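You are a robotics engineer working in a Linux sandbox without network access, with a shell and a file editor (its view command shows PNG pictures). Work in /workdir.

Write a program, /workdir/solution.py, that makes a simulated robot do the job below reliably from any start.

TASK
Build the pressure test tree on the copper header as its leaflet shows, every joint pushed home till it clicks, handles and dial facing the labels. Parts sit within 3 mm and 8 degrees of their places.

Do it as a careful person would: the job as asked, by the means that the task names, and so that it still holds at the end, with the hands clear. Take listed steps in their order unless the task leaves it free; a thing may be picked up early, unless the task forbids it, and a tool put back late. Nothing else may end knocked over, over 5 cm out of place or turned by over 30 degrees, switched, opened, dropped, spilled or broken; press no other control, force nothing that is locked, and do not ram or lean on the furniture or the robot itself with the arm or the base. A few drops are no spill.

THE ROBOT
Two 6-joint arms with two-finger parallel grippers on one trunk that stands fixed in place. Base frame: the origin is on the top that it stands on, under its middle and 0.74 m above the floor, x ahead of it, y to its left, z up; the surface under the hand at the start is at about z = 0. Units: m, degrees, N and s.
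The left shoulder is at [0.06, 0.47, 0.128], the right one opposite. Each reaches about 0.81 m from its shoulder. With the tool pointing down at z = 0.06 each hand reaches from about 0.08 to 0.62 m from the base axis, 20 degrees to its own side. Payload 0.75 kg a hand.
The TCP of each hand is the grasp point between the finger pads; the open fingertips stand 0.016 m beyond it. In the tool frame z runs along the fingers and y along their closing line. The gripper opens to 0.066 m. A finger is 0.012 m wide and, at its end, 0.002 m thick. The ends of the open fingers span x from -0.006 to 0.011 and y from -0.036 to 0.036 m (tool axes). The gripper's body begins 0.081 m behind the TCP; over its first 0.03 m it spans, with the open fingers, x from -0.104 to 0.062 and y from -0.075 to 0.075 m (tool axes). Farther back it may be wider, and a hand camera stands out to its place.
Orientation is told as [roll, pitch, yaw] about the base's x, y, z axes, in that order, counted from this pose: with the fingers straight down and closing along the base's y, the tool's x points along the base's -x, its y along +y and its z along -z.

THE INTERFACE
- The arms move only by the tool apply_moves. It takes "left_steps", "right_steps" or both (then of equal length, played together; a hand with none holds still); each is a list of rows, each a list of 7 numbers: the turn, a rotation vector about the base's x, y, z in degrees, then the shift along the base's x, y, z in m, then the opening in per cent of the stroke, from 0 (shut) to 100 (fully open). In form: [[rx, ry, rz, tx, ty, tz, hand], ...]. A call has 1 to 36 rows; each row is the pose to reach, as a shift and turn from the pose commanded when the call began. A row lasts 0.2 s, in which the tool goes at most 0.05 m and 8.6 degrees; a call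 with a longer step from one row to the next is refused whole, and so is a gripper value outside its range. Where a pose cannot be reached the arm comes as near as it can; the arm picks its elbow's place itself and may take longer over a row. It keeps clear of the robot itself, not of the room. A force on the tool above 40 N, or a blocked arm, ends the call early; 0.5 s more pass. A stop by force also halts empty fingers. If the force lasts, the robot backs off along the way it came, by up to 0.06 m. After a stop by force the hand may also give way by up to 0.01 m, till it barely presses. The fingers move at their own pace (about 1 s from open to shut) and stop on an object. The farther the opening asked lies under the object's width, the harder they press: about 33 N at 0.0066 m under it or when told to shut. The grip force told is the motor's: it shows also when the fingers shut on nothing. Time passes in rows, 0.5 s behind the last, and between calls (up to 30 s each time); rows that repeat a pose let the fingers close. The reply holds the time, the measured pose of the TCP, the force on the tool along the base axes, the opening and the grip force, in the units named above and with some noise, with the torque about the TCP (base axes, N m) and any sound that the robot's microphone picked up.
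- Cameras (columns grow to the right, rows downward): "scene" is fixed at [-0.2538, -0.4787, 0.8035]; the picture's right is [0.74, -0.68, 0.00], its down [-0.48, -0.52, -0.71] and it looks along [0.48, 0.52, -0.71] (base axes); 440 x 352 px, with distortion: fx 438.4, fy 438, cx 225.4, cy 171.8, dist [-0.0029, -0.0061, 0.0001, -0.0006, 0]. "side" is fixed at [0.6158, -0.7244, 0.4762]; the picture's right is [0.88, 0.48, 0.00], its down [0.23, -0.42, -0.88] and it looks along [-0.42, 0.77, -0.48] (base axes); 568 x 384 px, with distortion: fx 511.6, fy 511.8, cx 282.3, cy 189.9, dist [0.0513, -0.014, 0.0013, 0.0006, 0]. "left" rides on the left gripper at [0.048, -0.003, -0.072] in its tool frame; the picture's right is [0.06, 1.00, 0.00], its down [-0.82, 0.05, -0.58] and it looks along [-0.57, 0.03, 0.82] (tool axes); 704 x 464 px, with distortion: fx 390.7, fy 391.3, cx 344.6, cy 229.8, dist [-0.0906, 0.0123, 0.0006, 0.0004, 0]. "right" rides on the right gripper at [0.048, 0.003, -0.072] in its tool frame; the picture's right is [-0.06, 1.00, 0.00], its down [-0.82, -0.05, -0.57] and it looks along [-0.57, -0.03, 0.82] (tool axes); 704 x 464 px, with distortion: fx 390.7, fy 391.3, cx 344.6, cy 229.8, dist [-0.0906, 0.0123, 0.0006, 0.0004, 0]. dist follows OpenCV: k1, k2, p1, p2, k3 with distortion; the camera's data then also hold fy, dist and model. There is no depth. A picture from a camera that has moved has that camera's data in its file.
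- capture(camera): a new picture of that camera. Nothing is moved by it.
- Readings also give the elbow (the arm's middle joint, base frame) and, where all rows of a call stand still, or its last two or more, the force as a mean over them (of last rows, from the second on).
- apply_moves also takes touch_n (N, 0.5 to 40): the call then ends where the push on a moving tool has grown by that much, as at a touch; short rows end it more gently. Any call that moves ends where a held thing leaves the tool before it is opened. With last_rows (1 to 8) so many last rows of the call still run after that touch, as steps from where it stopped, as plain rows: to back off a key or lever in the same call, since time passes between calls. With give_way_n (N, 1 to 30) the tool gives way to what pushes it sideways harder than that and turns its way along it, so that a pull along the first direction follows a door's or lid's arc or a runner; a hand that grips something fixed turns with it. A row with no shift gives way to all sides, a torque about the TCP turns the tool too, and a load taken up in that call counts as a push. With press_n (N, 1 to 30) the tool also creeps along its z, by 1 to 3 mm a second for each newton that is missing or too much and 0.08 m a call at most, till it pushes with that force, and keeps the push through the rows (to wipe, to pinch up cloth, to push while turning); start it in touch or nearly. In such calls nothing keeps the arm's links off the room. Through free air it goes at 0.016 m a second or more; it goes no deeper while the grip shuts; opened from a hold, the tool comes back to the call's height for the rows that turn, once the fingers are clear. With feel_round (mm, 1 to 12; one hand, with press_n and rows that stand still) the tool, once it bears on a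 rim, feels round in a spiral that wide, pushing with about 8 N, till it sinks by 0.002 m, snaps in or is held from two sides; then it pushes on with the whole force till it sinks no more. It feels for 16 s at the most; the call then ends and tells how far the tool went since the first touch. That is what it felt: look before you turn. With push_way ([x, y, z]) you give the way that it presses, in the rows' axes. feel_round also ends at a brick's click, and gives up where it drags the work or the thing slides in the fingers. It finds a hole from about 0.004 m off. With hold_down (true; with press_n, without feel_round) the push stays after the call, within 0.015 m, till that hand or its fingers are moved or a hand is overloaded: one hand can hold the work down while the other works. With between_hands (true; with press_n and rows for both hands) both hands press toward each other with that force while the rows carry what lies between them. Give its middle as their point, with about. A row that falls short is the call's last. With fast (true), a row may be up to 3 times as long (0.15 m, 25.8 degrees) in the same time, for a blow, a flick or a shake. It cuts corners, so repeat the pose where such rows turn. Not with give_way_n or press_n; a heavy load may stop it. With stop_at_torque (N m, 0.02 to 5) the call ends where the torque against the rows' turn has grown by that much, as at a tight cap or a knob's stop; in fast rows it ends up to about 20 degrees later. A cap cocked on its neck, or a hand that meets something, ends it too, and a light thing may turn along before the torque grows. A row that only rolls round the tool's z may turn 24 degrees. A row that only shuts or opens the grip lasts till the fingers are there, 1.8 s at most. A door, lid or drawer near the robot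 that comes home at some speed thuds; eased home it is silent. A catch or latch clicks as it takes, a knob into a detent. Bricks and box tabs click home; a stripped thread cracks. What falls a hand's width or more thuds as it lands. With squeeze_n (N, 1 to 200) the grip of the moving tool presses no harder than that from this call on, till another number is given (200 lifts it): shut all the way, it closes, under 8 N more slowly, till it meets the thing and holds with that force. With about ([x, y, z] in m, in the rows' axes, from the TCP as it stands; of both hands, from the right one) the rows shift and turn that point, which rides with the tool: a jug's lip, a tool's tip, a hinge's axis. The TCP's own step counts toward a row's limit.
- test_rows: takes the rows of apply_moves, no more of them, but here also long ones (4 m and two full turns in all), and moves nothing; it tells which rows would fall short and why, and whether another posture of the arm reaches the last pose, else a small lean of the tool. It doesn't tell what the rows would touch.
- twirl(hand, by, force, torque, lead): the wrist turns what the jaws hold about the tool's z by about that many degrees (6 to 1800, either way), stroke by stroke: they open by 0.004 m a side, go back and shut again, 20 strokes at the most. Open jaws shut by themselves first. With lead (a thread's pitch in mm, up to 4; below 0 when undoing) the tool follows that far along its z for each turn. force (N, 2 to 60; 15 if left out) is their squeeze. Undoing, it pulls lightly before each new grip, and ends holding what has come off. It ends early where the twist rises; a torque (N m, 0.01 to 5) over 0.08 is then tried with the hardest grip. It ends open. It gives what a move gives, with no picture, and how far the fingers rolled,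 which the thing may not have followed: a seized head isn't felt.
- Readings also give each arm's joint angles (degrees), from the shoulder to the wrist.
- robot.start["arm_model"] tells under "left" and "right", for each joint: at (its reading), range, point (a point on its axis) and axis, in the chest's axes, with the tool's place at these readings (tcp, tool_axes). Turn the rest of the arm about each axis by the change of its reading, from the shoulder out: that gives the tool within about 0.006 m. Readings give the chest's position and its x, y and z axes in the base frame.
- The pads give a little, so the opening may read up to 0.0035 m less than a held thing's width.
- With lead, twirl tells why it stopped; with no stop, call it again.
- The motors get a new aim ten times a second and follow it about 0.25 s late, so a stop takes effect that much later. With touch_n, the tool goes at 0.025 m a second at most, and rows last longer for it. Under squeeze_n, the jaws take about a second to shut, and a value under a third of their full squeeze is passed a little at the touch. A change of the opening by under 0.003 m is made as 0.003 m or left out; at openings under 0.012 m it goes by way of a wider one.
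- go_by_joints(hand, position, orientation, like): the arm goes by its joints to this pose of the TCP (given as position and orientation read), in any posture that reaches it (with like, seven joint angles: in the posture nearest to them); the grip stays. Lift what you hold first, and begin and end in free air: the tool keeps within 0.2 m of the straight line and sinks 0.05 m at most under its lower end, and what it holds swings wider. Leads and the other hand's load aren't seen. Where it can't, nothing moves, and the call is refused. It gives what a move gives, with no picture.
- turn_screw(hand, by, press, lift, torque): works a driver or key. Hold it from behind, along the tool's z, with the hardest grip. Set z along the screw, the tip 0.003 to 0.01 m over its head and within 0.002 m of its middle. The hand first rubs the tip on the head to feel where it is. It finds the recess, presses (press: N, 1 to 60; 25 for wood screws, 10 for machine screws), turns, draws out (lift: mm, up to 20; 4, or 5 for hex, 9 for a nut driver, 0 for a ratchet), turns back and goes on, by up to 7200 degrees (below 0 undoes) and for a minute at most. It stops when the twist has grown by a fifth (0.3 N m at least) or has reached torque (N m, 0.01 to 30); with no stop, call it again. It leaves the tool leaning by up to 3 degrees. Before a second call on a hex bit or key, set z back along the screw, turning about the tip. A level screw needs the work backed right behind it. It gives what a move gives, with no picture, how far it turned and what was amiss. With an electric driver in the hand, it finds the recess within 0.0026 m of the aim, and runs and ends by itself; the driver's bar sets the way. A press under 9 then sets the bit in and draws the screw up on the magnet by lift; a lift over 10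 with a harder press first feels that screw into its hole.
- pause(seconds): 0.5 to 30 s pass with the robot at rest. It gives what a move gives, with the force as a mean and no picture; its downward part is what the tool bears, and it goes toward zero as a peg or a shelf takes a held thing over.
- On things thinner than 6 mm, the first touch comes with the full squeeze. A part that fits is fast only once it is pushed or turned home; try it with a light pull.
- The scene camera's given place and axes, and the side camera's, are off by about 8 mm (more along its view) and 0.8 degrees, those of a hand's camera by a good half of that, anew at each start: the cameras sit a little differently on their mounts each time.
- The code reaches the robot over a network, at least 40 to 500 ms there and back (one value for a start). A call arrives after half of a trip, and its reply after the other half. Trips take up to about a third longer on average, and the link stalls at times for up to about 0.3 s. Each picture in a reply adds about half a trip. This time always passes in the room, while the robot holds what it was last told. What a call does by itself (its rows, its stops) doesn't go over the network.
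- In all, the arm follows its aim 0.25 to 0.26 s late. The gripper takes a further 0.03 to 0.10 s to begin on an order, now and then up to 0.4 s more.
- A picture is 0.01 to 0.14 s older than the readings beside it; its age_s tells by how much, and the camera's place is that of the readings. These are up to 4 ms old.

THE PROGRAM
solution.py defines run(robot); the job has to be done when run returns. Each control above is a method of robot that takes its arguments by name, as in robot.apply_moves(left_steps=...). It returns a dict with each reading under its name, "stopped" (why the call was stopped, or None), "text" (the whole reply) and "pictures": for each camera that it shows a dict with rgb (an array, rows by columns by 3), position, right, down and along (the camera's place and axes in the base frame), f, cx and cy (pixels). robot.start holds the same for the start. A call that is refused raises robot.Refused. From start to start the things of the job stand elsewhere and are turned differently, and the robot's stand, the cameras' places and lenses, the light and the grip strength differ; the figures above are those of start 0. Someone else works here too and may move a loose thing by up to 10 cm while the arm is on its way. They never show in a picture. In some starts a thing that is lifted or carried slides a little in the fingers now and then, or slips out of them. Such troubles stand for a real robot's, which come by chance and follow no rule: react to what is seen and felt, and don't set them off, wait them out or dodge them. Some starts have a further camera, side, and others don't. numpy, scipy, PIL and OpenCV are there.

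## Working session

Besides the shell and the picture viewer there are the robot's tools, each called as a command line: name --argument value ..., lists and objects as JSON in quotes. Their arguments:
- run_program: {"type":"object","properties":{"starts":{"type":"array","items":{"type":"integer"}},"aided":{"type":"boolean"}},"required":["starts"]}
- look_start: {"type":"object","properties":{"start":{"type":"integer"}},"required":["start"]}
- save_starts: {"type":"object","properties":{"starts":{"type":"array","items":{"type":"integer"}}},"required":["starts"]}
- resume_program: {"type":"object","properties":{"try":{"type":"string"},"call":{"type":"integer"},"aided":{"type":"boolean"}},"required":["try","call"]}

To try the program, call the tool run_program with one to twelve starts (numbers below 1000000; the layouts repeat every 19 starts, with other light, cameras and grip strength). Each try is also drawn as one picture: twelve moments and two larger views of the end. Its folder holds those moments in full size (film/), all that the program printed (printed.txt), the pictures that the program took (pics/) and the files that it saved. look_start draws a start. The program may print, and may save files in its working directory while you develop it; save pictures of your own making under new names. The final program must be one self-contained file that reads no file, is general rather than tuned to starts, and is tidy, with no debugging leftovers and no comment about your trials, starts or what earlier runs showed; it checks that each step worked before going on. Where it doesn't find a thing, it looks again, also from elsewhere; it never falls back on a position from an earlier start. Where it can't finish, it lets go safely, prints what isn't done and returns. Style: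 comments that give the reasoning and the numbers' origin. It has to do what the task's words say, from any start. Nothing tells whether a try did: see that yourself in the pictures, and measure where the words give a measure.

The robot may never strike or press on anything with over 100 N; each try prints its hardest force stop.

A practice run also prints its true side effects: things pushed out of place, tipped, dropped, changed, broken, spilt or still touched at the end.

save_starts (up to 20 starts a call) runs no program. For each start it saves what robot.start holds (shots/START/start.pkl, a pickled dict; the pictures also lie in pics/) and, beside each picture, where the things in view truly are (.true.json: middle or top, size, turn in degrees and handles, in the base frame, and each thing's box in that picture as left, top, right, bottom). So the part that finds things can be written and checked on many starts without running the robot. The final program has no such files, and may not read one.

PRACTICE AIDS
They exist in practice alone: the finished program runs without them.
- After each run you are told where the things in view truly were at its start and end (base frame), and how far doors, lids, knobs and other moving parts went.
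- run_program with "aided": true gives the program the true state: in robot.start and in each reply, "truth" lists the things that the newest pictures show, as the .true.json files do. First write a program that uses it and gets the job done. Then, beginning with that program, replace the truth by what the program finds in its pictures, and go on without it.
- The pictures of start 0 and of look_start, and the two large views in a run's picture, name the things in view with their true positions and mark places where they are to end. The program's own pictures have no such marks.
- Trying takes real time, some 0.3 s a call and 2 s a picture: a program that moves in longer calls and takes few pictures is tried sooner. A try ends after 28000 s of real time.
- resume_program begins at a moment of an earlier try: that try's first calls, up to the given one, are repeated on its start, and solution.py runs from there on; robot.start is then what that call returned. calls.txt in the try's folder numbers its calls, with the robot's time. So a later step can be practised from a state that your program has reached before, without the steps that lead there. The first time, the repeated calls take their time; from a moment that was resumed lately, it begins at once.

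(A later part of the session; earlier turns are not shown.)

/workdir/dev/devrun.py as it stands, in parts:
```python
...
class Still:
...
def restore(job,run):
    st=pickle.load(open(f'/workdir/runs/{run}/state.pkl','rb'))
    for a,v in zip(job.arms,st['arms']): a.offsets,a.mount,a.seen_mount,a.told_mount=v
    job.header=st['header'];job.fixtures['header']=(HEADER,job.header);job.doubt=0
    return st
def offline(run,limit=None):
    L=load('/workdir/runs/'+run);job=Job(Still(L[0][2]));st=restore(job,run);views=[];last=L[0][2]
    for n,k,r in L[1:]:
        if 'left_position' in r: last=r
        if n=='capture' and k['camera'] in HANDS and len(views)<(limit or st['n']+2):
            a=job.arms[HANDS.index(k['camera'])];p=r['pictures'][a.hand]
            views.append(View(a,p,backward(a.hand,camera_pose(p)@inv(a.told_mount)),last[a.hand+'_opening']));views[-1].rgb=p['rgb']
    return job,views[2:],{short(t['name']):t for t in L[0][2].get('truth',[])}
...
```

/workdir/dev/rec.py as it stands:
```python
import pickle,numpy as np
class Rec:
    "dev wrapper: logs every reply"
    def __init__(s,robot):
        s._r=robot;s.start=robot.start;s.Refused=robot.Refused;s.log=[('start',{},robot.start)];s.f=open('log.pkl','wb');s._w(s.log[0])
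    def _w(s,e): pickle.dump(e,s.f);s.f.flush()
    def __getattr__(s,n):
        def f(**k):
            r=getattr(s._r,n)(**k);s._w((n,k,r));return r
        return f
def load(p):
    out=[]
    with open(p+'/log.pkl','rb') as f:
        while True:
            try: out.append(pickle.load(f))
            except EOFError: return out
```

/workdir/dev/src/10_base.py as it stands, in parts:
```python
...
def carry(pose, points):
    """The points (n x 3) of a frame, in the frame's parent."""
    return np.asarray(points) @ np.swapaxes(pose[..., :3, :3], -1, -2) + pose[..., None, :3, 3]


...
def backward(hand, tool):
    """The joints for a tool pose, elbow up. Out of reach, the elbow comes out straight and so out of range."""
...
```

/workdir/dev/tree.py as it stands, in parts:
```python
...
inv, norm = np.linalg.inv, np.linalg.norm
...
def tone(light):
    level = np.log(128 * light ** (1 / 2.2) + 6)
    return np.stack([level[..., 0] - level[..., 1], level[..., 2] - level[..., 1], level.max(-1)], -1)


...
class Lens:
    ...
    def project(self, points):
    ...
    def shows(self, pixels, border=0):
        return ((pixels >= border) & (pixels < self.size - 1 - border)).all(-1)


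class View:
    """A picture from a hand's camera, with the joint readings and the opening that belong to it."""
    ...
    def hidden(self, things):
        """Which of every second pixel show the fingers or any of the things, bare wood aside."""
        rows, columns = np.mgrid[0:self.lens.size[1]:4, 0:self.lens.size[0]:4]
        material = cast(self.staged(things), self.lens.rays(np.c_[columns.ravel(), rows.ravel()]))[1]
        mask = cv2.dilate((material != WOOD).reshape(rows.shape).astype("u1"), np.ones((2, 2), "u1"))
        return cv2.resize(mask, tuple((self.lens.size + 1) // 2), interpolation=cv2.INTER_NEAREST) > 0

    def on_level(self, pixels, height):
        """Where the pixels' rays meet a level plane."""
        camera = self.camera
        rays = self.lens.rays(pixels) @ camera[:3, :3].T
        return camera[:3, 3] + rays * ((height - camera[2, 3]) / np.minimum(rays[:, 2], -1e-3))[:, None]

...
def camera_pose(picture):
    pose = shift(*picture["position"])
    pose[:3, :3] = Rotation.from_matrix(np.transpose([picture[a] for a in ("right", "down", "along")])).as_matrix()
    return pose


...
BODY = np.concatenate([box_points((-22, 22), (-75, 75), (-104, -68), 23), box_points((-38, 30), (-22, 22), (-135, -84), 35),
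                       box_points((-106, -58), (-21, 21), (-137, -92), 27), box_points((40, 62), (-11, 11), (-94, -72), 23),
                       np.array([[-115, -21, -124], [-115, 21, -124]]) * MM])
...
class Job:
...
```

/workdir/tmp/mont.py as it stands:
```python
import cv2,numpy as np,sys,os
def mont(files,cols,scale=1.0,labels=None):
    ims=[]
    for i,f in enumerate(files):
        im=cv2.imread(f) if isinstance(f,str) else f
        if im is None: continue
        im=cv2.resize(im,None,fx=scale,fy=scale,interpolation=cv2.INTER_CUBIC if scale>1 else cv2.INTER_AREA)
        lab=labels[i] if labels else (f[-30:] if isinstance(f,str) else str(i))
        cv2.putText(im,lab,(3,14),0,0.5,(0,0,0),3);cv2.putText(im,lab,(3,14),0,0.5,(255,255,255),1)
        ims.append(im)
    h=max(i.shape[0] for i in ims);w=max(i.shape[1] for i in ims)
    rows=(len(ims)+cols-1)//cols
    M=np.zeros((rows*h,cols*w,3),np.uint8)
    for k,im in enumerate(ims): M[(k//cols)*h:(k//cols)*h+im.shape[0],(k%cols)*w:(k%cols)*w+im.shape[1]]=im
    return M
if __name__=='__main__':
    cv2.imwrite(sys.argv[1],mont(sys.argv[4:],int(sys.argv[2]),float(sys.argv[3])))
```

run_program --starts '[20,21,22,23,24,25,26,28,29,30,31,33]' --aided true

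```text
start 20: the program ran to its end; ended at 194 s after 85 calls; force stops 0; side effects: none; picture: runs/017_start20/film.png
truly, at the start (base frame, m): red riser pipe middle [0.29, -0.092, 0.036], turned -90.0 degrees; red push-fit valve middle [0.21, 0.029, 0.017], turned -36.0 degrees; hammer arrestor middle [0.12, 0.081, 0.013], turned -141.0 degrees; blue riser pipe middle [0.22, -0.092, 0.036], turned -90.0 degrees; blue push-fit valve middle [0.428, 0.106, 0.02], turned 10.0 degrees; test gauge middle [0.281, -0.265, 0.011], turned 81.0 degrees; white riser pipe middle [0.36, -0.092, 0.036], turned -90.0 degrees; white push-fit valve middle [0.328, 0.381, 0.017], turned -173.0 degrees; air fill nipple middle [0.409, 0.002, 0.011], turned 8.0 degrees; pressure test tree leaflet middle [0.575, 0.07, 0.133], turned -88.0 degrees; shower trim plate middle [0.285, -0.38, 0.017], turned -90.0 degrees; shower lever middle [0.43, -0.388, 0.018], turned 180.0 degrees
truly, at the end (base frame, m): red riser pipe middle [0.29, -0.092, 0.036], turned -90.0 degrees; red push-fit valve middle [0.21, 0.029, 0.017], turned -36.0 degrees; hammer arrestor middle [0.12, 0.081, 0.013], turned -141.0 degrees; blue riser pipe middle [0.22, -0.092, 0.036], turned -90.0 degrees; blue push-fit valve middle [0.428, 0.106, 0.02], turned 10.0 degrees; test gauge middle [0.281, -0.265, 0.011], turned 81.0 degrees; white riser pipe middle [0.36, -0.092, 0.036], turned -90.0 degrees; white push-fit valve middle [0.328, 0.381, 0.017], turned -173.0 degrees; air fill nipple middle [0.409, 0.002, 0.011], turned 8.0 degrees; pressure test tree leaflet middle [0.575, 0.07, 0.133], turned -88.0 degrees
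38 [14, 11] 25 hdr [302.59  97.57] -0.38 cpu 19
[-0.48 -0.44  0.07  2.83 -1.29  1.23] [-0.25  0.04  0.01  0.77  0.26  0.9 ]
[-0.34 -0.08  0.59 -0.64  0.28 -3.78] [-0.21  0.21  0.12  0.32  0.97  0.4 ]

start 21: the program ran to its end; ended at 168 s after 83 calls; force stops 0; side effects: none; picture: runs/017_start21/film.png
truly, at the start (base frame, m): red riser pipe middle [0.29, 0.008, 0.036], turned -90.0 degrees; red push-fit valve middle [0.399, 0.439, 0.02], turned -164.0 degrees; hammer arrestor middle [0.408, -0.128, 0.013], turned -176.0 degrees; blue riser pipe middle [0.22, 0.008, 0.036], turned -90.0 degrees; blue push-fit valve middle [0.078, 0.21, 0.02], turned 138.0 degrees; test gauge middle [0.168, 0.143, 0.011], turned -49.0 degrees; white riser pipe middle [0.36, 0.008, 0.036], turned -90.0 degrees; white push-fit valve middle [0.106, 0.277, 0.02], turned -169.0 degrees; air fill nipple middle [0.421, 0.088, 0.011], turned -44.0 degrees; pressure test tree leaflet middle [0.589, 0.2, 0.133], turned -90.0 degrees; shower trim plate middle [0.285, -0.28, 0.017], turned -90.0 degrees; shower lever middle [0.43, -0.288, 0.018], turned 180.0 degrees
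truly, at the end (base frame, m): red riser pipe middle [0.29, 0.008, 0.036], turned -90.0 degrees; red push-fit valve middle [0.399, 0.439, 0.02], turned -164.0 degrees; hammer arrestor middle [0.408, -0.128, 0.013], turned -176.0 degrees; blue riser pipe middle [0.22, 0.008, 0.036], turned -90.0 degrees; blue push-fit valve middle [0.078, 0.21, 0.02], turned 138.0 degrees; test gauge middle [0.168, 0.143, 0.011], turned -49.0 degrees; white riser pipe middle [0.36, 0.008, 0.036], turned -90.0 degrees; white push-fit valve middle [0.106, 0.277, 0.02], turned -169.0 degrees; air fill nipple middle [0.421, 0.088, 0.011], turned -44.0 degrees; pressure test tree leaflet middle [0.589, 0.2, 0.133], turned -90.0 degrees
38 [13, 11] 24 hdr [300.79 203.27] 0.56 cpu 15
[ 0.05  0.13  0.13 -1.92  0.52 -0.74] [ 0.01 -0.14 -0.09 -0.05  1.95  1.55]
[-0.16  0.03 -0.53  2.09 -1.48  1.68] [-0.22  0.17  0.14 -0.5   0.57  0.35]

start 22: the program ran to its end; ended at 209 s after 106 calls; force stops 0; side effects: none; picture: runs/017_start22/film.png
truly, at the start (base frame, m): red riser pipe middle [0.29, -0.142, 0.036], turned -90.0 degrees; red push-fit valve middle [0.429, -0.015, 0.019], turned 124.0 degrees; hammer arrestor middle [0.402, 0.029, 0.013], turned 176.0 degrees; blue riser pipe middle [0.22, -0.142, 0.036], turned -90.0 degrees; blue push-fit valve middle [0.342, 0.313, 0.018], turned -63.0 degrees; test gauge middle [0.221, -0.275, 0.011], turned -58.0 degrees; white riser pipe middle [0.36, -0.142, 0.036], turned -90.0 degrees; white push-fit valve middle [0.137, 0.34, 0.02], turned 158.0 degrees; air fill nipple middle [0.079, -0.128, 0.011], turned -20.0 degrees; pressure test tree leaflet middle [0.589, 0.05, 0.133], turned -90.0 degrees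; shower trim plate middle [0.285, -0.43, 0.017], turned -90.0 degrees; shower lever middle [0.43, -0.438, 0.018], turned 180.0 degrees
truly, at the end (base frame, m): red riser pipe middle [0.29, -0.142, 0.036], turned -90.0 degrees; red push-fit valve middle [0.429, -0.015, 0.019], turned 124.0 degrees; hammer arrestor middle [0.402, 0.029, 0.013], turned 176.0 degrees; blue riser pipe middle [0.22, -0.142, 0.036], turned -90.0 degrees; blue push-fit valve middle [0.342, 0.313, 0.018], turned -63.0 degrees; test gauge middle [0.221, -0.275, 0.011], turned -58.0 degrees; white riser pipe middle [0.36, -0.142, 0.036], turned -90.0 degrees; white push-fit valve middle [0.137, 0.34, 0.02], turned 158.0 degrees; air fill nipple middle [0.079, -0.128, 0.011], turned -20.0 degrees; pressure test tree leaflet middle [0.589, 0.05, 0.133], turned -90.0 degrees
47 [12, 20] 32 hdr [302.2   52.29] 0.37 cpu 21
[ 1.2   0.1   0.21 -4.36 -0.92 -1.1 ] [-0.19 -0.19 -0.12 -0.54 -1.34  0.39]
[ 1.2   0.32 -0.59 -1.86 -1.84  1.55] [-0.29  0.24  0.19 -0.3  -1.21  0.03]

start 23: the program ran to its end; ended at 181 s after 82 calls; force stops 1, the hardest at 40 N; side effects: none; picture: runs/017_start23/film.png
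truly, at the start (base frame, m): red riser pipe middle [0.29, -0.242, 0.036], turned -90.0 degrees; red push-fit valve middle [0.158, 0.093, 0.017], turned -7.0 degrees; hammer arrestor middle [0.422, -0.13, 0.013], turned 121.0 degrees; blue riser pipe middle [0.22, -0.242, 0.036], turned -90.0 degrees; blue push-fit valve middle [0.416, 0.143, 0.02], turned -90.0 degrees; test gauge middle [0.261, -0.381, 0.011], turned -56.0 degrees; white riser pipe middle [0.36, -0.242, 0.036], turned -90.0 degrees; white push-fit valve middle [0.179, -0.075, 0.017], turned 2.0 degrees; air fill nipple middle [0.402, -0.07, 0.011], turned -93.0 degrees; shower lever middle [0.43, -0.538, 0.018], turned 180.0 degrees; shower trim plate middle [0.285, -0.53, 0.017], turned -90.0 degrees; pressure test tree leaflet middle [0.589, -0.05, 0.133], turned -90.0 degrees
truly, at the end (base frame, m): red riser pipe middle [0.29, -0.242, 0.036], turned -90.0 degrees; red push-fit valve middle [0.158, 0.093, 0.017], turned -7.0 degrees; hammer arrestor middle [0.422, -0.13, 0.013], turned 121.0 degrees; blue riser pipe middle [0.22, -0.242, 0.036], turned -90.0 degrees; blue push-fit valve middle [0.416, 0.143, 0.02], turned -90.0 degrees; test gauge middle [0.261, -0.381, 0.011], turned -56.0 degrees; white riser pipe middle [0.36, -0.242, 0.036], turned -90.0 degrees; white push-fit valve middle [0.179, -0.075, 0.017], turned 2.0 degrees; air fill nipple middle [0.402, -0.07, 0.011], turned -93.0 degrees; pressure test tree leaflet middle [0.589, -0.05, 0.133], turned -90.0 degrees
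36 [11, 14] 25 hdr [297.16 -48.82] 0.55 cpu 15
[-0.77 -0.22  0.12  1.45  1.81  2.23] [-0.13 -0.02 -0.04  0.98  0.95  1.33]
[ 1.51  0.52 -0.97 -3.02  1.14  2.73] [-0.09  0.15  0.13  0.18  1.4   1.  ]

start 24: the program ran to its end; ended at 163 s after 85 calls; force stops 0; side effects: none; picture: runs/017_start24/film.png
truly, at the start (base frame, m): red riser pipe middle [0.29, -0.192, 0.036], turned -90.0 degrees; red push-fit valve middle [0.409, 0.302, 0.02], turned 86.0 degrees; hammer arrestor middle [0.175, -0.305, 0.013], turned -78.0 degrees; blue riser pipe middle [0.22, -0.192, 0.036], turned -90.0 degrees; blue push-fit valve middle [0.252, 0.215, 0.029], turned -25.0 degrees; test gauge middle [0.333, -0.325, 0.011], turned -100.0 degrees; white riser pipe middle [0.36, -0.192, 0.036], turned -90.0 degrees; white push-fit valve middle [0.413, 0.058, 0.02], turned -110.0 degrees; air fill nipple middle [0.215, -0.055, 0.011], turned 20.0 degrees; shower trim plate middle [0.285, -0.48, 0.017], turned -90.0 degrees; shower lever middle [0.43, -0.488, 0.018], turned 180.0 degrees
truly, at the end (base frame, m): red riser pipe middle [0.29, -0.192, 0.036], turned -90.0 degrees; red push-fit valve middle [0.409, 0.302, 0.02], turned 86.0 degrees; hammer arrestor middle [0.175, -0.305, 0.013], turned -78.0 degrees; blue riser pipe middle [0.22, -0.192, 0.036], turned -90.0 degrees; blue push-fit valve middle [0.252, 0.215, 0.029], turned -25.0 degrees; test gauge middle [0.333, -0.325, 0.011], turned -100.0 degrees; white riser pipe middle [0.36, -0.192, 0.036], turned -90.0 degrees; white push-fit valve middle [0.413, 0.058, 0.02], turned -110.0 degrees; air fill nipple middle [0.215, -0.055, 0.011], turned 20.0 degrees; pressure test tree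 leaflet middle [0.589, 0.0, 0.133], turned -90.0 degrees
38 [14, 14] 28 hdr [301.67  -2.8 ] -0.21 cpu 15
[-1.02 -0.09  0.02  2.97 -0.3   3.37] [-0.14 -0.06 -0.07 -1.26  0.22  0.19]
[-0.32  0.23 -0.19 -0.17  0.48 -0.64] [-0.16  0.04  0.02 -0.95  0.11 -0.09]

start 25: the program ran to its end; ended at 162 s after 85 calls; force stops 0; side effects: none; picture: runs/017_start25/film.png
truly, at the start (base frame, m): red riser pipe middle [0.29, -0.142, 0.036], turned -90.0 degrees; red push-fit valve middle [0.167, 0.1, 0.02], turned 54.0 degrees; hammer arrestor middle [0.34, -0.272, 0.013], turned 141.0 degrees; blue riser pipe middle [0.22, -0.142, 0.036], turned -90.0 degrees; blue push-fit valve middle [0.106, 0.27, 0.02], turned 122.0 degrees; test gauge middle [0.254, -0.282, 0.011], turned 7.0 degrees; white riser pipe middle [0.36, -0.142, 0.036], turned -90.0 degrees; white push-fit valve middle [0.402, 0.251, 0.02], turned 179.0 degrees; air fill nipple middle [0.218, -0.012, 0.011], turned 166.0 degrees; shower lever middle [0.43, -0.438, 0.018], turned 180.0 degrees; shower trim plate middle [0.285, -0.43, 0.017], turned -90.0 degrees; pressure test tree leaflet middle [0.574, 0.045, 0.133], turned -90.0 degrees; shower valve leaflet middle [0.589, -0.67, 0.133], turned -90.0 degrees
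truly, at the end (base frame, m): red riser pipe middle [0.29, -0.142, 0.036], turned -90.0 degrees; red push-fit valve middle [0.167, 0.1, 0.02], turned 54.0 degrees; hammer arrestor middle [0.34, -0.272, 0.013], turned 141.0 degrees; blue riser pipe middle [0.22, -0.142, 0.036], turned -90.0 degrees; blue push-fit valve middle [0.106, 0.27, 0.02], turned 122.0 degrees; test gauge middle [0.254, -0.282, 0.011], turned 7.0 degrees; white riser pipe middle [0.36, -0.142, 0.036], turned -90.0 degrees; white push-fit valve middle [0.402, 0.251, 0.02], turned 179.0 degrees; air fill nipple middle [0.218, -0.012, 0.011], turned 166.0 degrees; pressure test tree leaflet middle [0.574, 0.045, 0.133], turned -90.0 degrees
37 [13, 11] 24 hdr [301.37  53.48] 0.49 cpu 16
[ 0.58  0.02 -0.34 -3.    0.71  1.02] [-0.34 -0.07 -0.07  0.26 -1.58  0.04]
[ 0.82  0.15 -0.17 -0.74 -1.94 -1.48] [-0.26  0.07  0.03  0.8  -0.4   0.48]

start 26: the program ran to its end; ended at 234 s after 108 calls; force stops 0; side effects: none; picture: runs/017_start26/film.png
truly, at the start (base frame, m): red riser pipe middle [0.29, -0.092, 0.036], turned -90.0 degrees; red push-fit valve middle [0.184, 0.077, 0.02], turned 107.0 degrees; hammer arrestor middle [0.097, -0.248, 0.013], turned -144.0 degrees; blue riser pipe middle [0.22, -0.092, 0.036], turned -90.0 degrees; blue push-fit valve middle [0.24, 0.345, 0.026], turned 126.0 degrees; test gauge middle [0.138, -0.106, 0.011], turned -54.0 degrees; white riser pipe middle [0.36, -0.092, 0.036], turned -90.0 degrees; white push-fit valve middle [0.085, 0.16, 0.02], turned 176.0 degrees; air fill nipple middle [0.128, 0.005, 0.011], turned 110.0 degrees; pressure test tree leaflet middle [0.535, 0.185, 0.133], turned -90.0 degrees; shower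 trim plate middle [0.285, -0.38, 0.017], turned -90.0 degrees; shower lever middle [0.43, -0.387, 0.018], turned 180.0 degrees
truly, at the end (base frame, m): red riser pipe middle [0.29, -0.092, 0.036], turned -90.0 degrees; red push-fit valve middle [0.184, 0.077, 0.02], turned 107.0 degrees; hammer arrestor middle [0.097, -0.248, 0.013], turned -144.0 degrees; blue riser pipe middle [0.22, -0.092, 0.036], turned -90.0 degrees; blue push-fit valve middle [0.24, 0.345, 0.026], turned 126.0 degrees; test gauge middle [0.138, -0.106, 0.011], turned -54.0 degrees; white riser pipe middle [0.36, -0.092, 0.036], turned -90.0 degrees; white push-fit valve middle [0.085, 0.16, 0.02], turned 176.0 degrees; air fill nipple middle [0.128, 0.005, 0.011], turned 110.0 degrees; pressure test tree leaflet middle [0.535, 0.185, 0.133], turned -90.0 degrees; shower trim plate middle [0.285, -0.38, 0.017], turned -90.0 degrees; shower lever middle [0.43, -0.387, 0.018], turned 180.0 degrees
47 [15, 19] 34 hdr [300.58  99.95] 0.12 cpu 28
[-0.71  0.01 -0.45  2.1   0.75 -1.71] [-0.21  0.03  0.04  0.84  0.13  1.45]
[ 1.2   0.15 -0.28 -2.87 -0.38 -0.44] [-0.15  0.19  0.13  0.67  0.76  1.17]

start 28: the program ran to its end; ended at 176 s after 83 calls; force stops 0; side effects: none; picture: runs/017_start28/film.png
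truly, at the start (base frame, m): red riser pipe middle [0.29, -0.092, 0.036], turned -90.0 degrees; red push-fit valve middle [0.434, -0.013, 0.02], turned -16.0 degrees; hammer arrestor middle [0.204, -0.008, 0.013], turned -25.0 degrees; blue riser pipe middle [0.22, -0.092, 0.036], turned -90.0 degrees; blue push-fit valve middle [0.2, 0.199, 0.017], turned 57.0 degrees; test gauge middle [0.125, -0.182, 0.011], turned 38.0 degrees; white riser pipe middle [0.36, -0.092, 0.036], turned -90.0 degrees; white push-fit valve middle [0.421, 0.272, 0.017], turned 97.0 degrees; air fill nipple middle [0.411, -0.139, 0.011], turned 162.0 degrees; pressure test tree leaflet middle [0.575, 0.148, 0.133], turned -92.0 degrees; shower trim plate middle [0.285, -0.38, 0.017], turned -90.0 degrees; shower lever middle [0.43, -0.388, 0.018], turned 180.0 degrees
truly, at the end (base frame, m): red riser pipe middle [0.29, -0.092, 0.036], turned -90.0 degrees; red push-fit valve middle [0.434, -0.013, 0.02], turned -16.0 degrees; hammer arrestor middle [0.204, -0.008, 0.013], turned -25.0 degrees; blue riser pipe middle [0.22, -0.092, 0.036], turned -90.0 degrees; blue push-fit valve middle [0.2, 0.199, 0.017], turned 57.0 degrees; test gauge middle [0.125, -0.182, 0.011], turned 38.0 degrees; white riser pipe middle [0.36, -0.092, 0.036], turned -90.0 degrees; white push-fit valve middle [0.421, 0.272, 0.017], turned 97.0 degrees; air fill nipple middle [0.411, -0.139, 0.011], turned 162.0 degrees; pressure test tree leaflet middle [0.575, 0.148, 0.133], turned -92.0 degrees
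37 [15, 11] 26 hdr [298.61  96.58] 0.06 cpu 15
[-1.68  0.04  0.06  5.06 -0.09 -0.45] [-0.16 -0.25 -0.17  0.53 -0.6   0.25]
[ 0.76  0.45 -0.04 -3.    0.52 -0.87] [-0.34 -0.09 -0.07  0.82  1.64 -2.71]

start 29: the program ran to its end; ended at 164 s after 86 calls; force stops 0; side effects: none; picture: runs/017_start29/film.png
truly, at the start (base frame, m): red riser pipe middle [0.29, -0.192, 0.036], turned -90.0 degrees; red push-fit valve middle [0.392, 0.317, 0.02], turned 36.0 degrees; hammer arrestor middle [0.191, 0.039, 0.013], turned 49.0 degrees; blue riser pipe middle [0.22, -0.192, 0.036], turned -90.0 degrees; blue push-fit valve middle [0.381, 0.155, 0.019], turned 131.0 degrees; test gauge middle [0.37, 0.034, 0.011], turned 20.0 degrees; white riser pipe middle [0.36, -0.192, 0.036], turned -90.0 degrees; white push-fit valve middle [0.121, 0.197, 0.017], turned 118.0 degrees; air fill nipple middle [0.396, -0.092, 0.011], turned -11.0 degrees; pressure test tree leaflet middle [0.578, -0.027, 0.133], turned -88.0 degrees; shower trim plate middle [0.285, -0.48, 0.017], turned -90.0 degrees; shower lever middle [0.43, -0.488, 0.018], turned 180.0 degrees
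truly, at the end (base frame, m): red riser pipe middle [0.29, -0.192, 0.036], turned -90.0 degrees; red push-fit valve middle [0.392, 0.317, 0.02], turned 36.0 degrees; hammer arrestor middle [0.191, 0.039, 0.013], turned 49.0 degrees; blue riser pipe middle [0.22, -0.192, 0.036], turned -90.0 degrees; blue push-fit valve middle [0.381, 0.155, 0.019], turned 131.0 degrees; test gauge middle [0.37, 0.034, 0.011], turned 20.0 degrees; white riser pipe middle [0.36, -0.192, 0.036], turned -90.0 degrees; white push-fit valve middle [0.121, 0.197, 0.017], turned 118.0 degrees; air fill nipple middle [0.396, -0.092, 0.011], turned -11.0 degrees; pressure test tree leaflet middle [0.578, -0.027, 0.133], turned -88.0 degrees
38 [12, 13] 25 hdr [298.62  -1.88] -0.34 cpu 15
[ 0.86 -0.    0.35 -1.41 -0.91  1.91] [-0.16 -0.18 -0.14 -0.44  0.76  0.47]
[-0.22  0.09 -0.08 -0.35  1.14 -3.05] [-0.22  0.11  0.05 -0.85  0.08  0.26]

start 30: the program ran to its end; ended at 188 s after 87 calls; force stops 0; side effects: none; picture: runs/017_start30/film.png
truly, at the start (base frame, m): red riser pipe middle [0.29, -0.142, 0.036], turned -90.0 degrees; red push-fit valve middle [0.266, 0.307, 0.019], turned -112.0 degrees; hammer arrestor middle [0.447, -0.204, 0.013], turned 12.0 degrees; blue riser pipe middle [0.22, -0.142, 0.036], turned -90.0 degrees; blue push-fit valve middle [0.197, 0.31, 0.017], turned -94.0 degrees; test gauge middle [0.417, 0.088, 0.011], turned 173.0 degrees; white riser pipe middle [0.36, -0.142, 0.036], turned -90.0 degrees; white push-fit valve middle [0.218, 0.105, 0.02], turned -11.0 degrees; air fill nipple middle [0.316, -0.283, 0.011], turned 17.0 degrees; pressure test tree leaflet middle [0.589, 0.05, 0.133], turned -90.0 degrees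; shower trim plate middle [0.285, -0.43, 0.017], turned -90.0 degrees; shower lever middle [0.43, -0.437, 0.018], turned 180.0 degrees
truly, at the end (base frame, m): red riser pipe middle [0.29, -0.142, 0.036], turned -90.0 degrees; red push-fit valve middle [0.266, 0.307, 0.019], turned -112.0 degrees; hammer arrestor middle [0.447, -0.204, 0.013], turned 12.0 degrees; blue riser pipe middle [0.22, -0.142, 0.036], turned -90.0 degrees; blue push-fit valve middle [0.197, 0.31, 0.017], turned -94.0 degrees; test gauge middle [0.417, 0.088, 0.011], turned 173.0 degrees; white riser pipe middle [0.36, -0.142, 0.036], turned -90.0 degrees; white push-fit valve middle [0.218, 0.105, 0.02], turned -11.0 degrees; air fill nipple middle [0.316, -0.283, 0.011], turned 17.0 degrees; pressure test tree leaflet middle [0.589, 0.05, 0.133], turned -90.0 degrees
38 [13, 11] 24 hdr [295.17  51.73] 0.2 cpu 16
[ 0.98  0.23  0.44 -3.6   1.23  0.45] [-0.18 -0.2  -0.14 -0.28  0.06  0.68]
[-0.09 -0.2   0.18  1.3   0.23 -4.31] [-0.16  0.17  0.09 -0.87 -0.06  0.02]

start 31: the program ran to its end; ended at 166 s after 82 calls; force stops 0; side effects: none; picture: runs/017_start31/film.png
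truly, at the start (base frame, m): red riser pipe middle [0.29, -0.192, 0.036], turned -90.0 degrees; red push-fit valve middle [0.342, 0.308, 0.017], turned 123.0 degrees; hammer arrestor middle [0.379, 0.041, 0.013], turned 147.0 degrees; blue riser pipe middle [0.22, -0.192, 0.036], turned -90.0 degrees; blue push-fit valve middle [0.215, 0.063, 0.029], turned 38.0 degrees; test gauge middle [0.178, -0.316, 0.011], turned -127.0 degrees; white riser pipe middle [0.36, -0.192, 0.036], turned -90.0 degrees; white push-fit valve middle [0.437, -0.066, 0.02], turned -47.0 degrees; air fill nipple middle [0.469, -0.202, 0.011], turned 99.0 degrees; pressure test tree leaflet middle [0.564, 0.072, 0.133], turned -87.0 degrees; shower trim plate middle [0.285, -0.48, 0.017], turned -90.0 degrees; shower lever middle [0.43, -0.488, 0.018], turned 180.0 degrees
truly, at the end (base frame, m): red riser pipe middle [0.29, -0.192, 0.036], turned -90.0 degrees; red push-fit valve middle [0.342, 0.308, 0.017], turned 123.0 degrees; hammer arrestor middle [0.379, 0.041, 0.013], turned 147.0 degrees; blue riser pipe middle [0.22, -0.192, 0.036], turned -90.0 degrees; blue push-fit valve middle [0.215, 0.063, 0.029], turned 38.0 degrees; test gauge middle [0.178, -0.316, 0.011], turned -127.0 degrees; white riser pipe middle [0.36, -0.192, 0.036], turned -90.0 degrees; white push-fit valve middle [0.437, -0.066, 0.02], turned -47.0 degrees; air fill nipple middle [0.469, -0.202, 0.011], turned 99.0 degrees; pressure test tree leaflet middle [0.564, 0.072, 0.133], turned -87.0 degrees
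37 [13, 12] 25 hdr [300.62  -1.37] 0.05 cpu 14
[-0.4  -0.08  0.02  0.98  0.24  1.62] [-0.15 -0.14 -0.11 -1.49  0.02  0.29]
[-0.43  0.32 -0.43  0.85  0.51 -2.78] [-0.14  0.11  0.05 -1.19 -0.1  -1.3 ]

start 33: the program ran to its end; ended at 190 s after 83 calls; force stops 1, the hardest at 44 N; side effects: none; picture: runs/017_start33/film.png
truly, at the start (base frame, m): red riser pipe middle [0.29, -0.242, 0.036], turned -90.0 degrees; red push-fit valve middle [0.455, -0.162, 0.02], turned -24.0 degrees; hammer arrestor middle [0.143, -0.245, 0.013], turned -179.0 degrees; blue riser pipe middle [0.22, -0.242, 0.036], turned -90.0 degrees; blue push-fit valve middle [0.397, 0.086, 0.02], turned -178.0 degrees; test gauge middle [0.418, -0.343, 0.011], turned 83.0 degrees; white riser pipe middle [0.36, -0.242, 0.036], turned -90.0 degrees; white push-fit valve middle [0.206, 0.063, 0.017], turned -46.0 degrees; air fill nipple middle [0.407, -0.041, 0.011], turned 144.0 degrees; shower trim plate middle [0.285, -0.53, 0.017], turned -90.0 degrees; shower lever middle [0.43, -0.538, 0.018], turned 180.0 degrees; pressure test tree leaflet middle [0.585, -0.053, 0.133], turned -91.0 degrees
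truly, at the end (base frame, m): red riser pipe middle [0.29, -0.242, 0.036], turned -90.0 degrees; red push-fit valve middle [0.455, -0.162, 0.02], turned -24.0 degrees; hammer arrestor middle [0.143, -0.245, 0.013], turned -179.0 degrees; blue riser pipe middle [0.22, -0.242, 0.036], turned -90.0 degrees; blue push-fit valve middle [0.397, 0.086, 0.02], turned -178.0 degrees; test gauge middle [0.418, -0.343, 0.011], turned 83.0 degrees; white riser pipe middle [0.36, -0.242, 0.036], turned -90.0 degrees; white push-fit valve middle [0.206, 0.063, 0.017], turned -46.0 degrees; air fill nipple middle [0.407, -0.041, 0.011], turned 144.0 degrees; pressure test tree leaflet middle [0.585, -0.053, 0.133], turned -91.0 degrees
37 [11, 15] 26 hdr [299.58 -52.04] 0.02 cpu 15
[-0.5  -0.14  0.06  2.36 -0.66  0.31] [-0.14 -0.18 -0.13  1.24 -0.12  0.66]
[ 1.18  0.18  0.12 -3.74 -0.16  4.11] [-0.2   0.1   0.1   0.99  0.66  0.48]
```

```bash
cd /workdir/dev; export OMP_NUM_THREADS=1 OPENBLAS_NUM_THREADS=1; cat > /workdir/tmp/fs.py <<'E'
import sys; sys.path.insert(0,'/workdir/dev')
from devrun import *
for run in sys.argv[1:]:
    L=load('/workdir/runs/'+run);last=L[0][2]
    for i,(n,k,r) in enumerate(L[1:],1):
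        if r.get('stopped'):
            h='left' if 'left_steps' in k else 'right'
            print(run,i,n,h,len(k[h+'_steps']),r['stopped'])
            print(' from',last[h+'_position'],last[h+'_joint angles'],last[h+'_wrist_force'])
            print(' to',r[h+'_position'],r[h+'_joint angles'],r[h+'_wrist_force'],r['time_s']-last['time_s'])
            print(' other',r[('right' if h=='left' else 'left')+'_position'])
            print([l for l in r['text'].split('\n') if not l.startswith(('left_','right_','chest','truth'))])
            print(np.array(k[h+'_steps'])[::2,:6]*[1,1,1,1000,1000,1000])
        if 'left_position' in r:last=r
E
python /workdir/tmp/fs.py 017_start23 017_start33
```

```text
017_start23 17 apply_moves left 23 stopped in row 19 (left hand): the force on the tool passed its limit at 40 N (the readings are from after the stop); the commanded pose is now the measured one
 from [0.308, 0.4678, 0.2383] [13.2, -28.9, 0.0, 117.4, -16.0, 81.3, -108.4] [1.0, -0.4, 1.5]
 to [0.1587, 0.5334, 0.207] [-29.9, -36.6, 0.0, 127.5, -1.7, 104.1, -78.0] [-0.6, -1.5, -0.3] 4.699999999999999
 other [0.2716, -0.4684, 0.2619]
['time_s: 31.5', "left joints allow a turn about the tool's z of: [90.0, -250.0]", 'stops so far: 1, the hardest at 40 N', 'stopped in row 19 (left hand): the force on the tool passed its limit at 40 N (the readings are from after the stop); the commanded pose is now the measured one']
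[[  -0.95    1.09    5.73   -8.18   12.03   -3.39]
 [  -2.8     3.18   17.21  -26.25   33.37   -9.7 ]
 [  -4.58    5.2    28.72  -46.11   50.95  -15.36]
 [  -6.3     7.16   40.24  -67.13   64.69  -20.38]
 [  -7.97    9.13   51.78  -88.7    74.59  -24.73]
 [  -9.58   11.12   63.31 -110.24   80.72  -28.41]
 [ -11.15   13.19   74.84 -131.18   83.26  -31.4 ]
 [ -12.69   15.37   86.36 -151.     82.44  -33.7 ]
 [ -14.19   17.73   97.84 -169.24   78.58  -35.3 ]
 [ -15.68   20.31  109.28 -185.46   72.04  -36.2 ]
 [ -17.16   23.2   120.65 -199.33   63.26  -36.4 ]
 [ -18.66   26.47  131.92 -210.56   52.7   -35.89]]
017_start33 4 apply_moves left 12 stopped in row 9 (left hand): the force on the tool passed its limit at 44 N (the readings are from after the stop); the commanded pose is now the measured one
 from [0.397, 0.4705, 0.2931] [-0.1, -2.5, 0.0, 80.5, 0.1, 102.9, -0.2] [1.5, -0.3, 0.8]
 to [0.2322, 0.5569, 0.2598] [-29.0, -22.9, 0.0, 107.8, 2.3, 107.9, -35.8] [1.0, -0.2, -1.4] 2.7
 other [0.2705, -0.47, 0.2627]
['time_s: 5.9', "left joints allow a turn about the tool's z of: [140.0, -210.0]", 'stops so far: 1, the hardest at 44 N', 'stopped in row 9 (left hand): the force on the tool passed its limit at 44 N (the readings are from after the stop); the commanded pose is now the measured one']
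[[  -0.25    1.84    0.54  -19.61   21.53   -3.63]
 [  -1.54    5.53    1.69  -64.84   57.67  -12.56]
 [  -3.97    9.05    2.91 -116.64   82.46  -24.05]
 [  -7.66   12.11    4.21 -172.28   93.39  -38.57]
 [ -12.68   14.28    5.6  -227.7    88.5   -56.61]
 [ -18.95   15.08    7.08 -277.48   67.15  -78.59]]
```

```bash
cd /workdir; ls runs/017_start33/film runs/017_start33/pics | head -40; python tmp/mont.py tmp/a.png 3 1 runs/017_start33/pics/000_scene.png runs/017_start33/pics/000_side.png runs/017_start21/pics/000_scene.png runs/017_start33/pics/001_left.png runs/017_start33/pics/005_left.png runs/017_start21/pics/000_side.png
```

```text
runs/017_start33/film:
00_0s.png
01_11s.png
02_25s.png
03_43s.png
04_55s.png
05_69s.png
06_97s.png
07_112s.png
08_129s.png
09_154s.png
10_179s.png
11_190s.png

runs/017_start33/pics:
000_left.json
000_left.png
000_right.json
000_right.png
000_scene.json
000_scene.png
000_side.json
000_side.png
001_left.json
001_left.png
002_right.json
002_right.png
007_left.json
007_left.png
010_left.json
010_left.png
013_left.json
013_left.png
015_left.json
015_left.png
018_left.json
018_left.png
022_left.json
022_left.png
024_left.json[ WARN:0@0.042] global loadsave.cpp:275 findDecoder imread_('runs/017_start33/pics/005_left.png'): can't open/read file: check file path/integrity
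```

View /workdir/runs/017_start33/film.png

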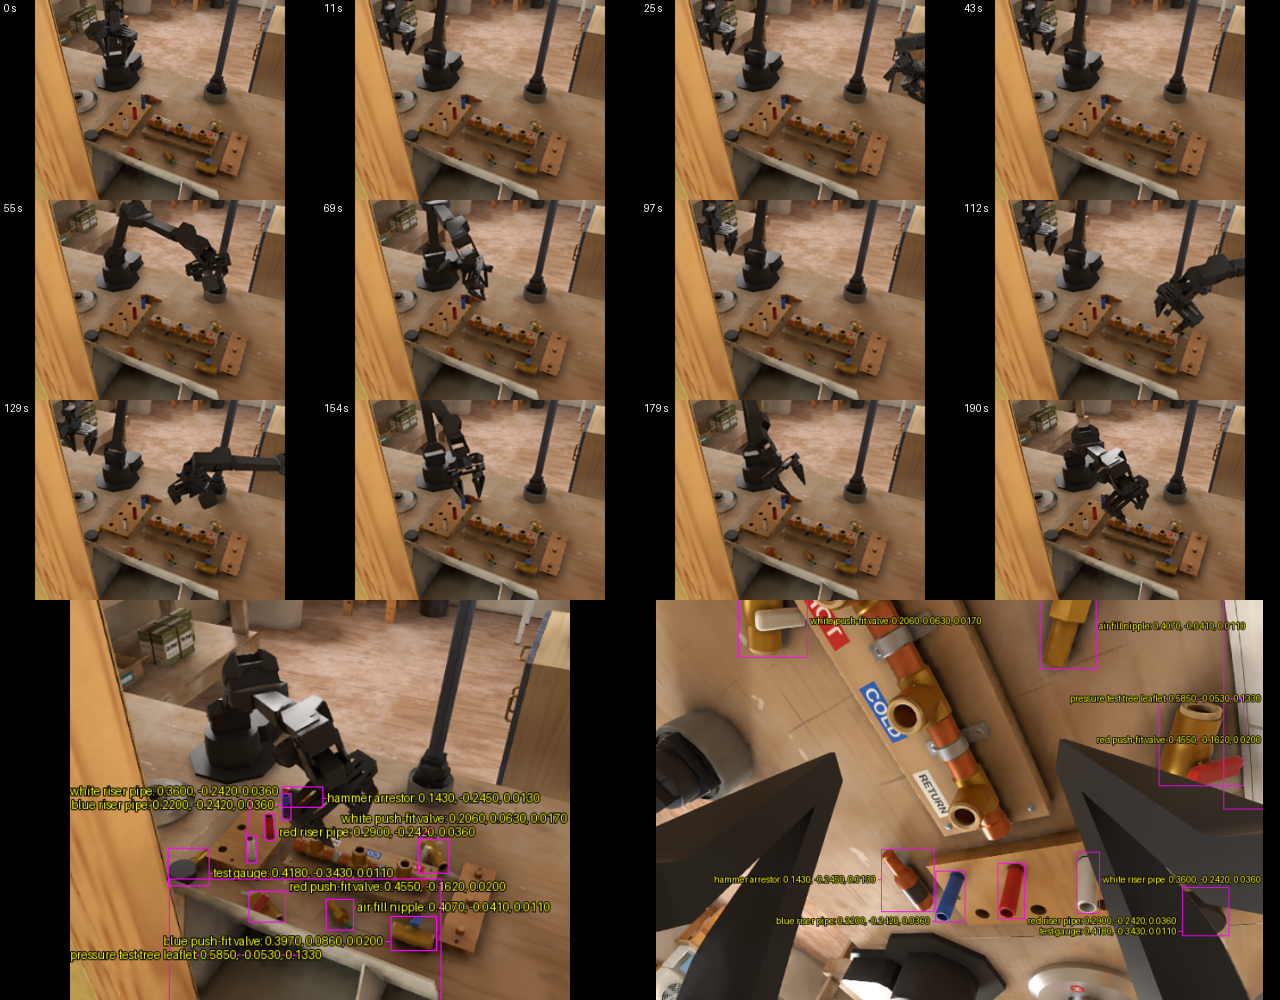

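View /workdir/tmp/a.png

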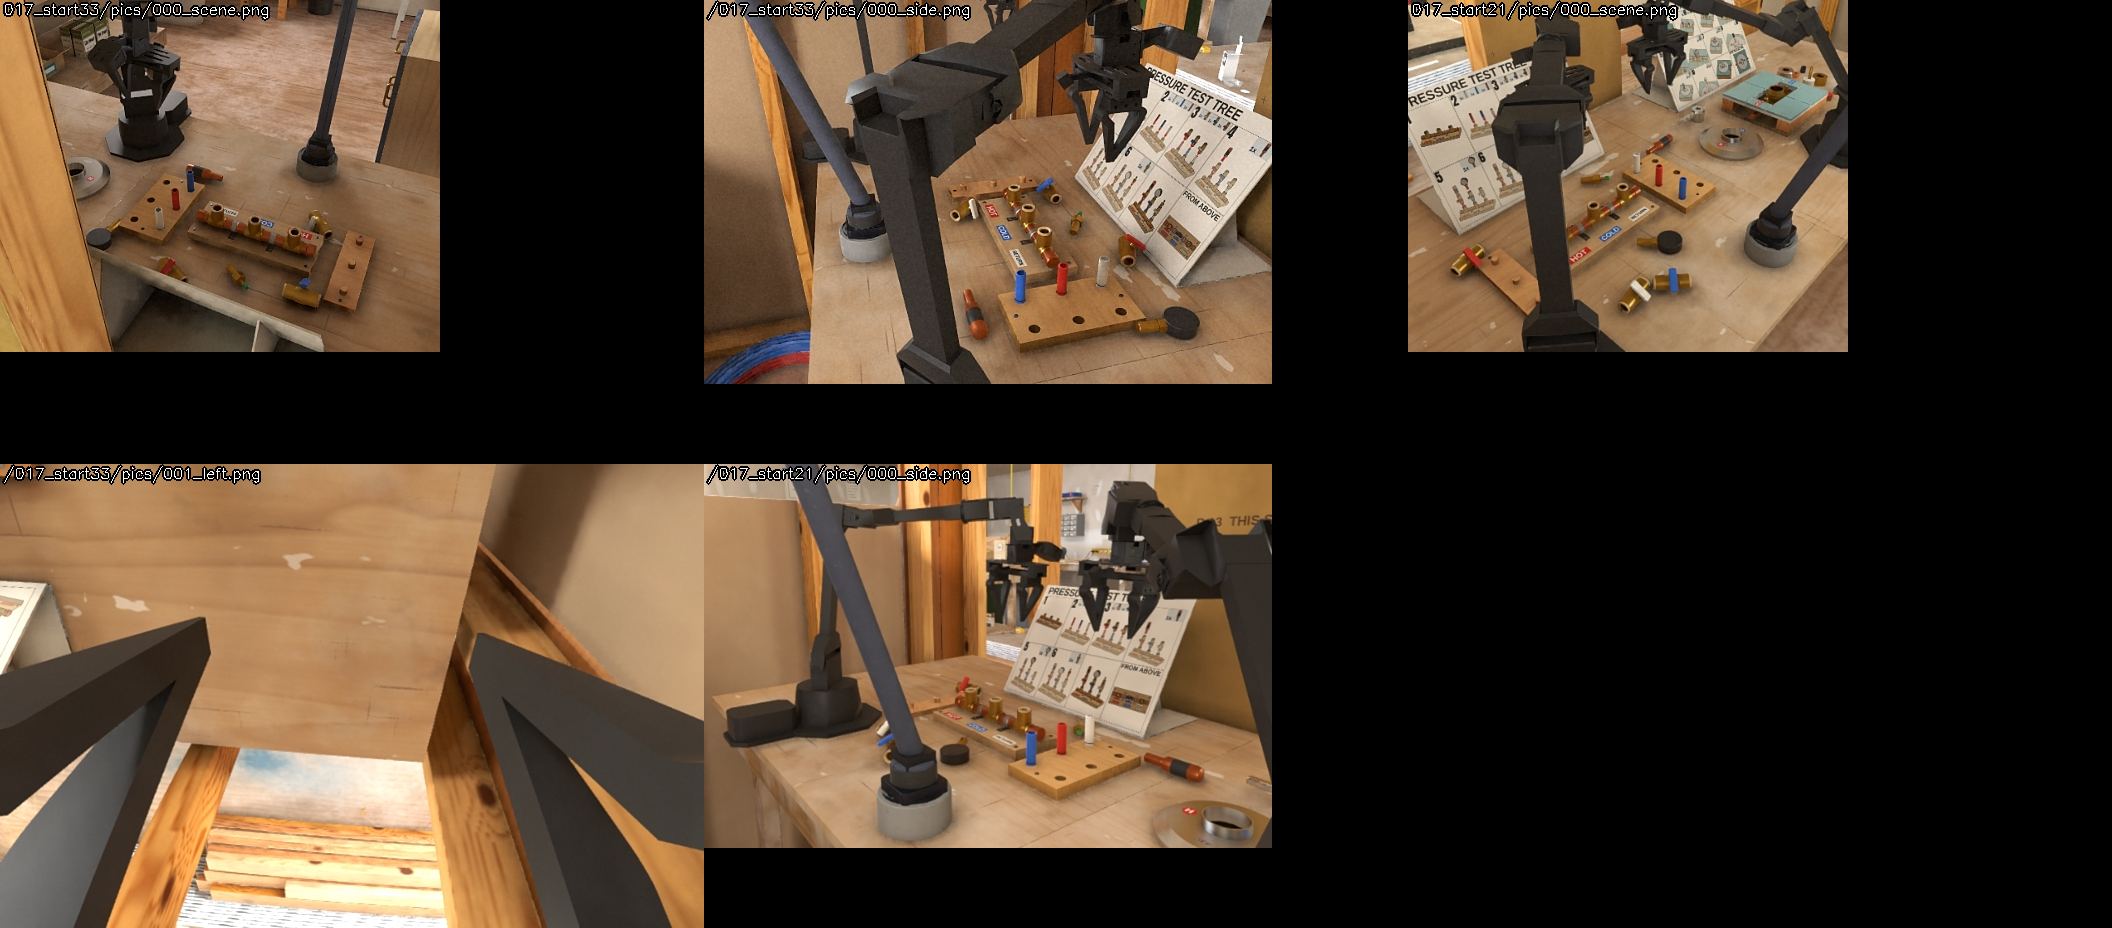

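```bash
cd /workdir/dev; export OMP_NUM_THREADS=1 OPENBLAS_NUM_THREADS=1; cat > /workdir/tmp/fs2.py <<'E'
import sys; sys.path.insert(0,'/workdir/dev')
from devrun import *
run='017_start33'
L=load('/workdir/runs/'+run);job=Job(Still(L[0][2]));restore(job,run)
n,k,r=L[1];a=job.arms[0];p=r['pictures']['left']
v=View(a,p,backward('left',camera_pose(p)@inv(a.told_mount)),.066)
print(v.on_level(np.array([[495,0],[428,298],[175,278]]),0)*1000)
for run,i in (('017_start23',17),('017_start33',4)):
    L=load('/workdir/runs/'+run);job=Job(Still(L[0][2]));restore(job,run);job.link.readings=L[i][2];a=job.arms[0]
    P=carry(a.tool,BODY);print(P[P[:,1].argmax()]*1000)
import os
print(sorted(os.listdir('/workdir/runs/017_start33/pics'))[:3])
E
python /workdir/tmp/fs2.py; cd /workdir; python tmp/mont.py tmp/a.png 4 1 $(for s in 4 14 10 0 3 6 1 2; do echo shots/$s/pics/000_scene.png; done)
```

```text
[[363.05 576.18   0.  ]
 [700.16 583.15   0.  ]
 [701.85 254.42   0.  ]]
[215.47 609.08 289.07]
[237.82 646.22 350.08]
['000_left.json', '000_left.png', '000_right.json']
```

View /workdir/tmp/a.png

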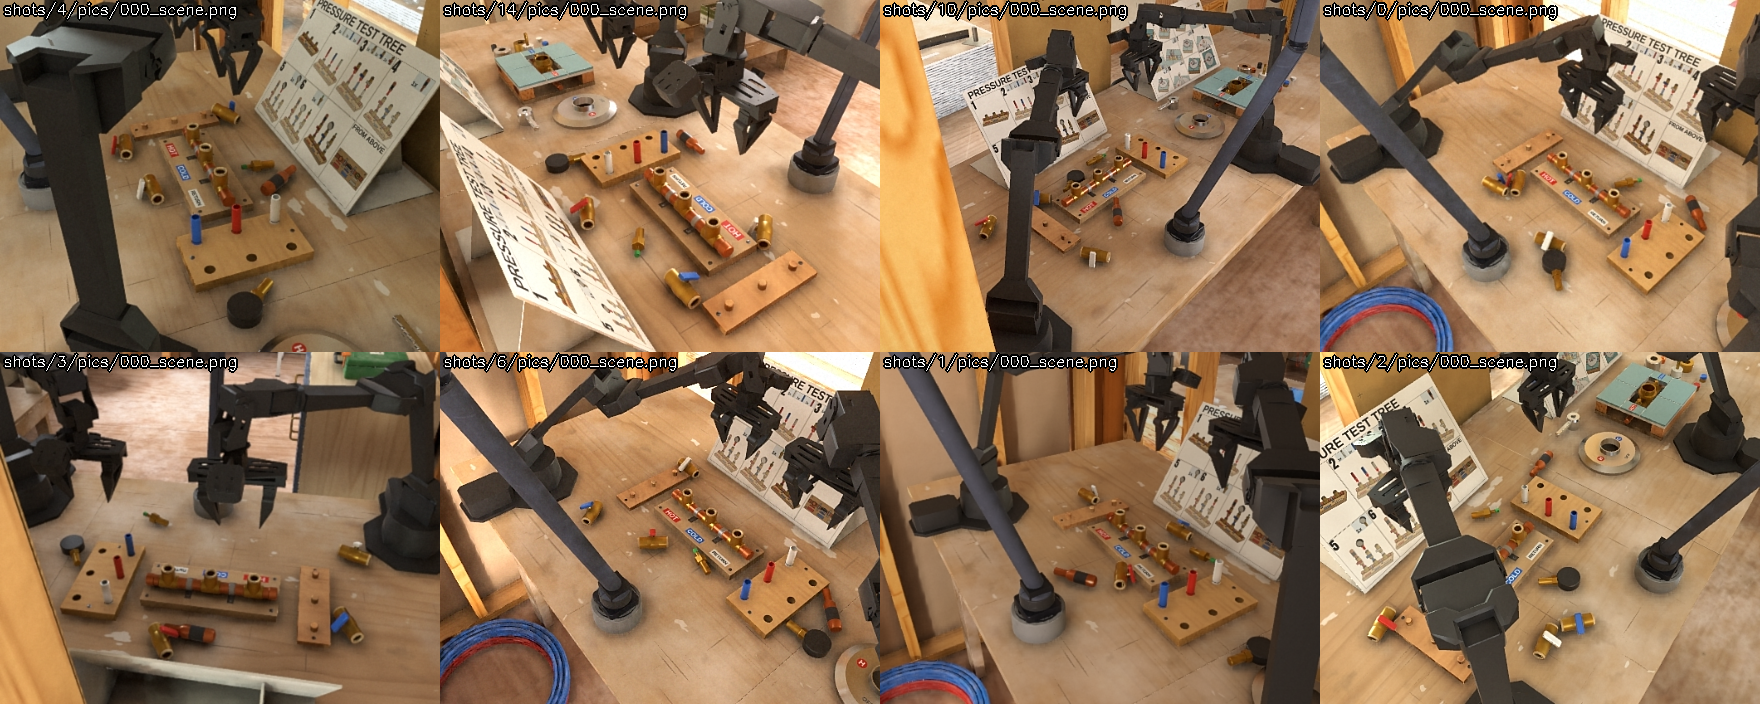

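```bash
cd /workdir/dev; export OMP_NUM_THREADS=1 OPENBLAS_NUM_THREADS=1
cat > /workdir/tmp/mos.py <<'E'
import sys; sys.path.insert(0,'/workdir/dev');sys.path.insert(0,'/workdir/tmp')
from devrun import *
from mont import mont
ims=[]
for run in sys.argv[1:]:
    job,views,truth=offline(run)
    X_,Y_=np.mgrid[0.62:0:-.003,.5:-.5:-.003];P=np.c_[X_.ravel(),Y_.ravel(),X_.ravel()*0+.015];T=[]
    for v in views:
        s=carry(inv(v.camera),P);uv=v.lens.project(s);ok=v.lens.shows(uv)&(norm(s,axis=1)<.5)&(s[:,2]>.05)
        i=np.clip(uv,0,v.lens.size-1).astype(int);ok&=~v.hidden([])[i[:,1]//2,i[:,0]//2]
        t=tone(v.light[i[:,1],i[:,0]])-v.wood;t[~ok]=np.nan;T.append(t)
    M=np.nan_to_num(np.nanmedian(T,0)).reshape(*X_.shape,3)
    ims+=[np.clip(128+M[...,1,None]*[400,400,400],0,255).astype('u1'),np.clip(128+M[...,0,None]*[600,600,600],0,255).astype('u1')]
cv2.imwrite('/workdir/tmp/a.png',mont(ims,4))
E
python /workdir/tmp/mos.py 017_start20 017_start21 017_start23 017_start26 017_start30 017_start33 2>/dev/null
```

```text
(no output)
```

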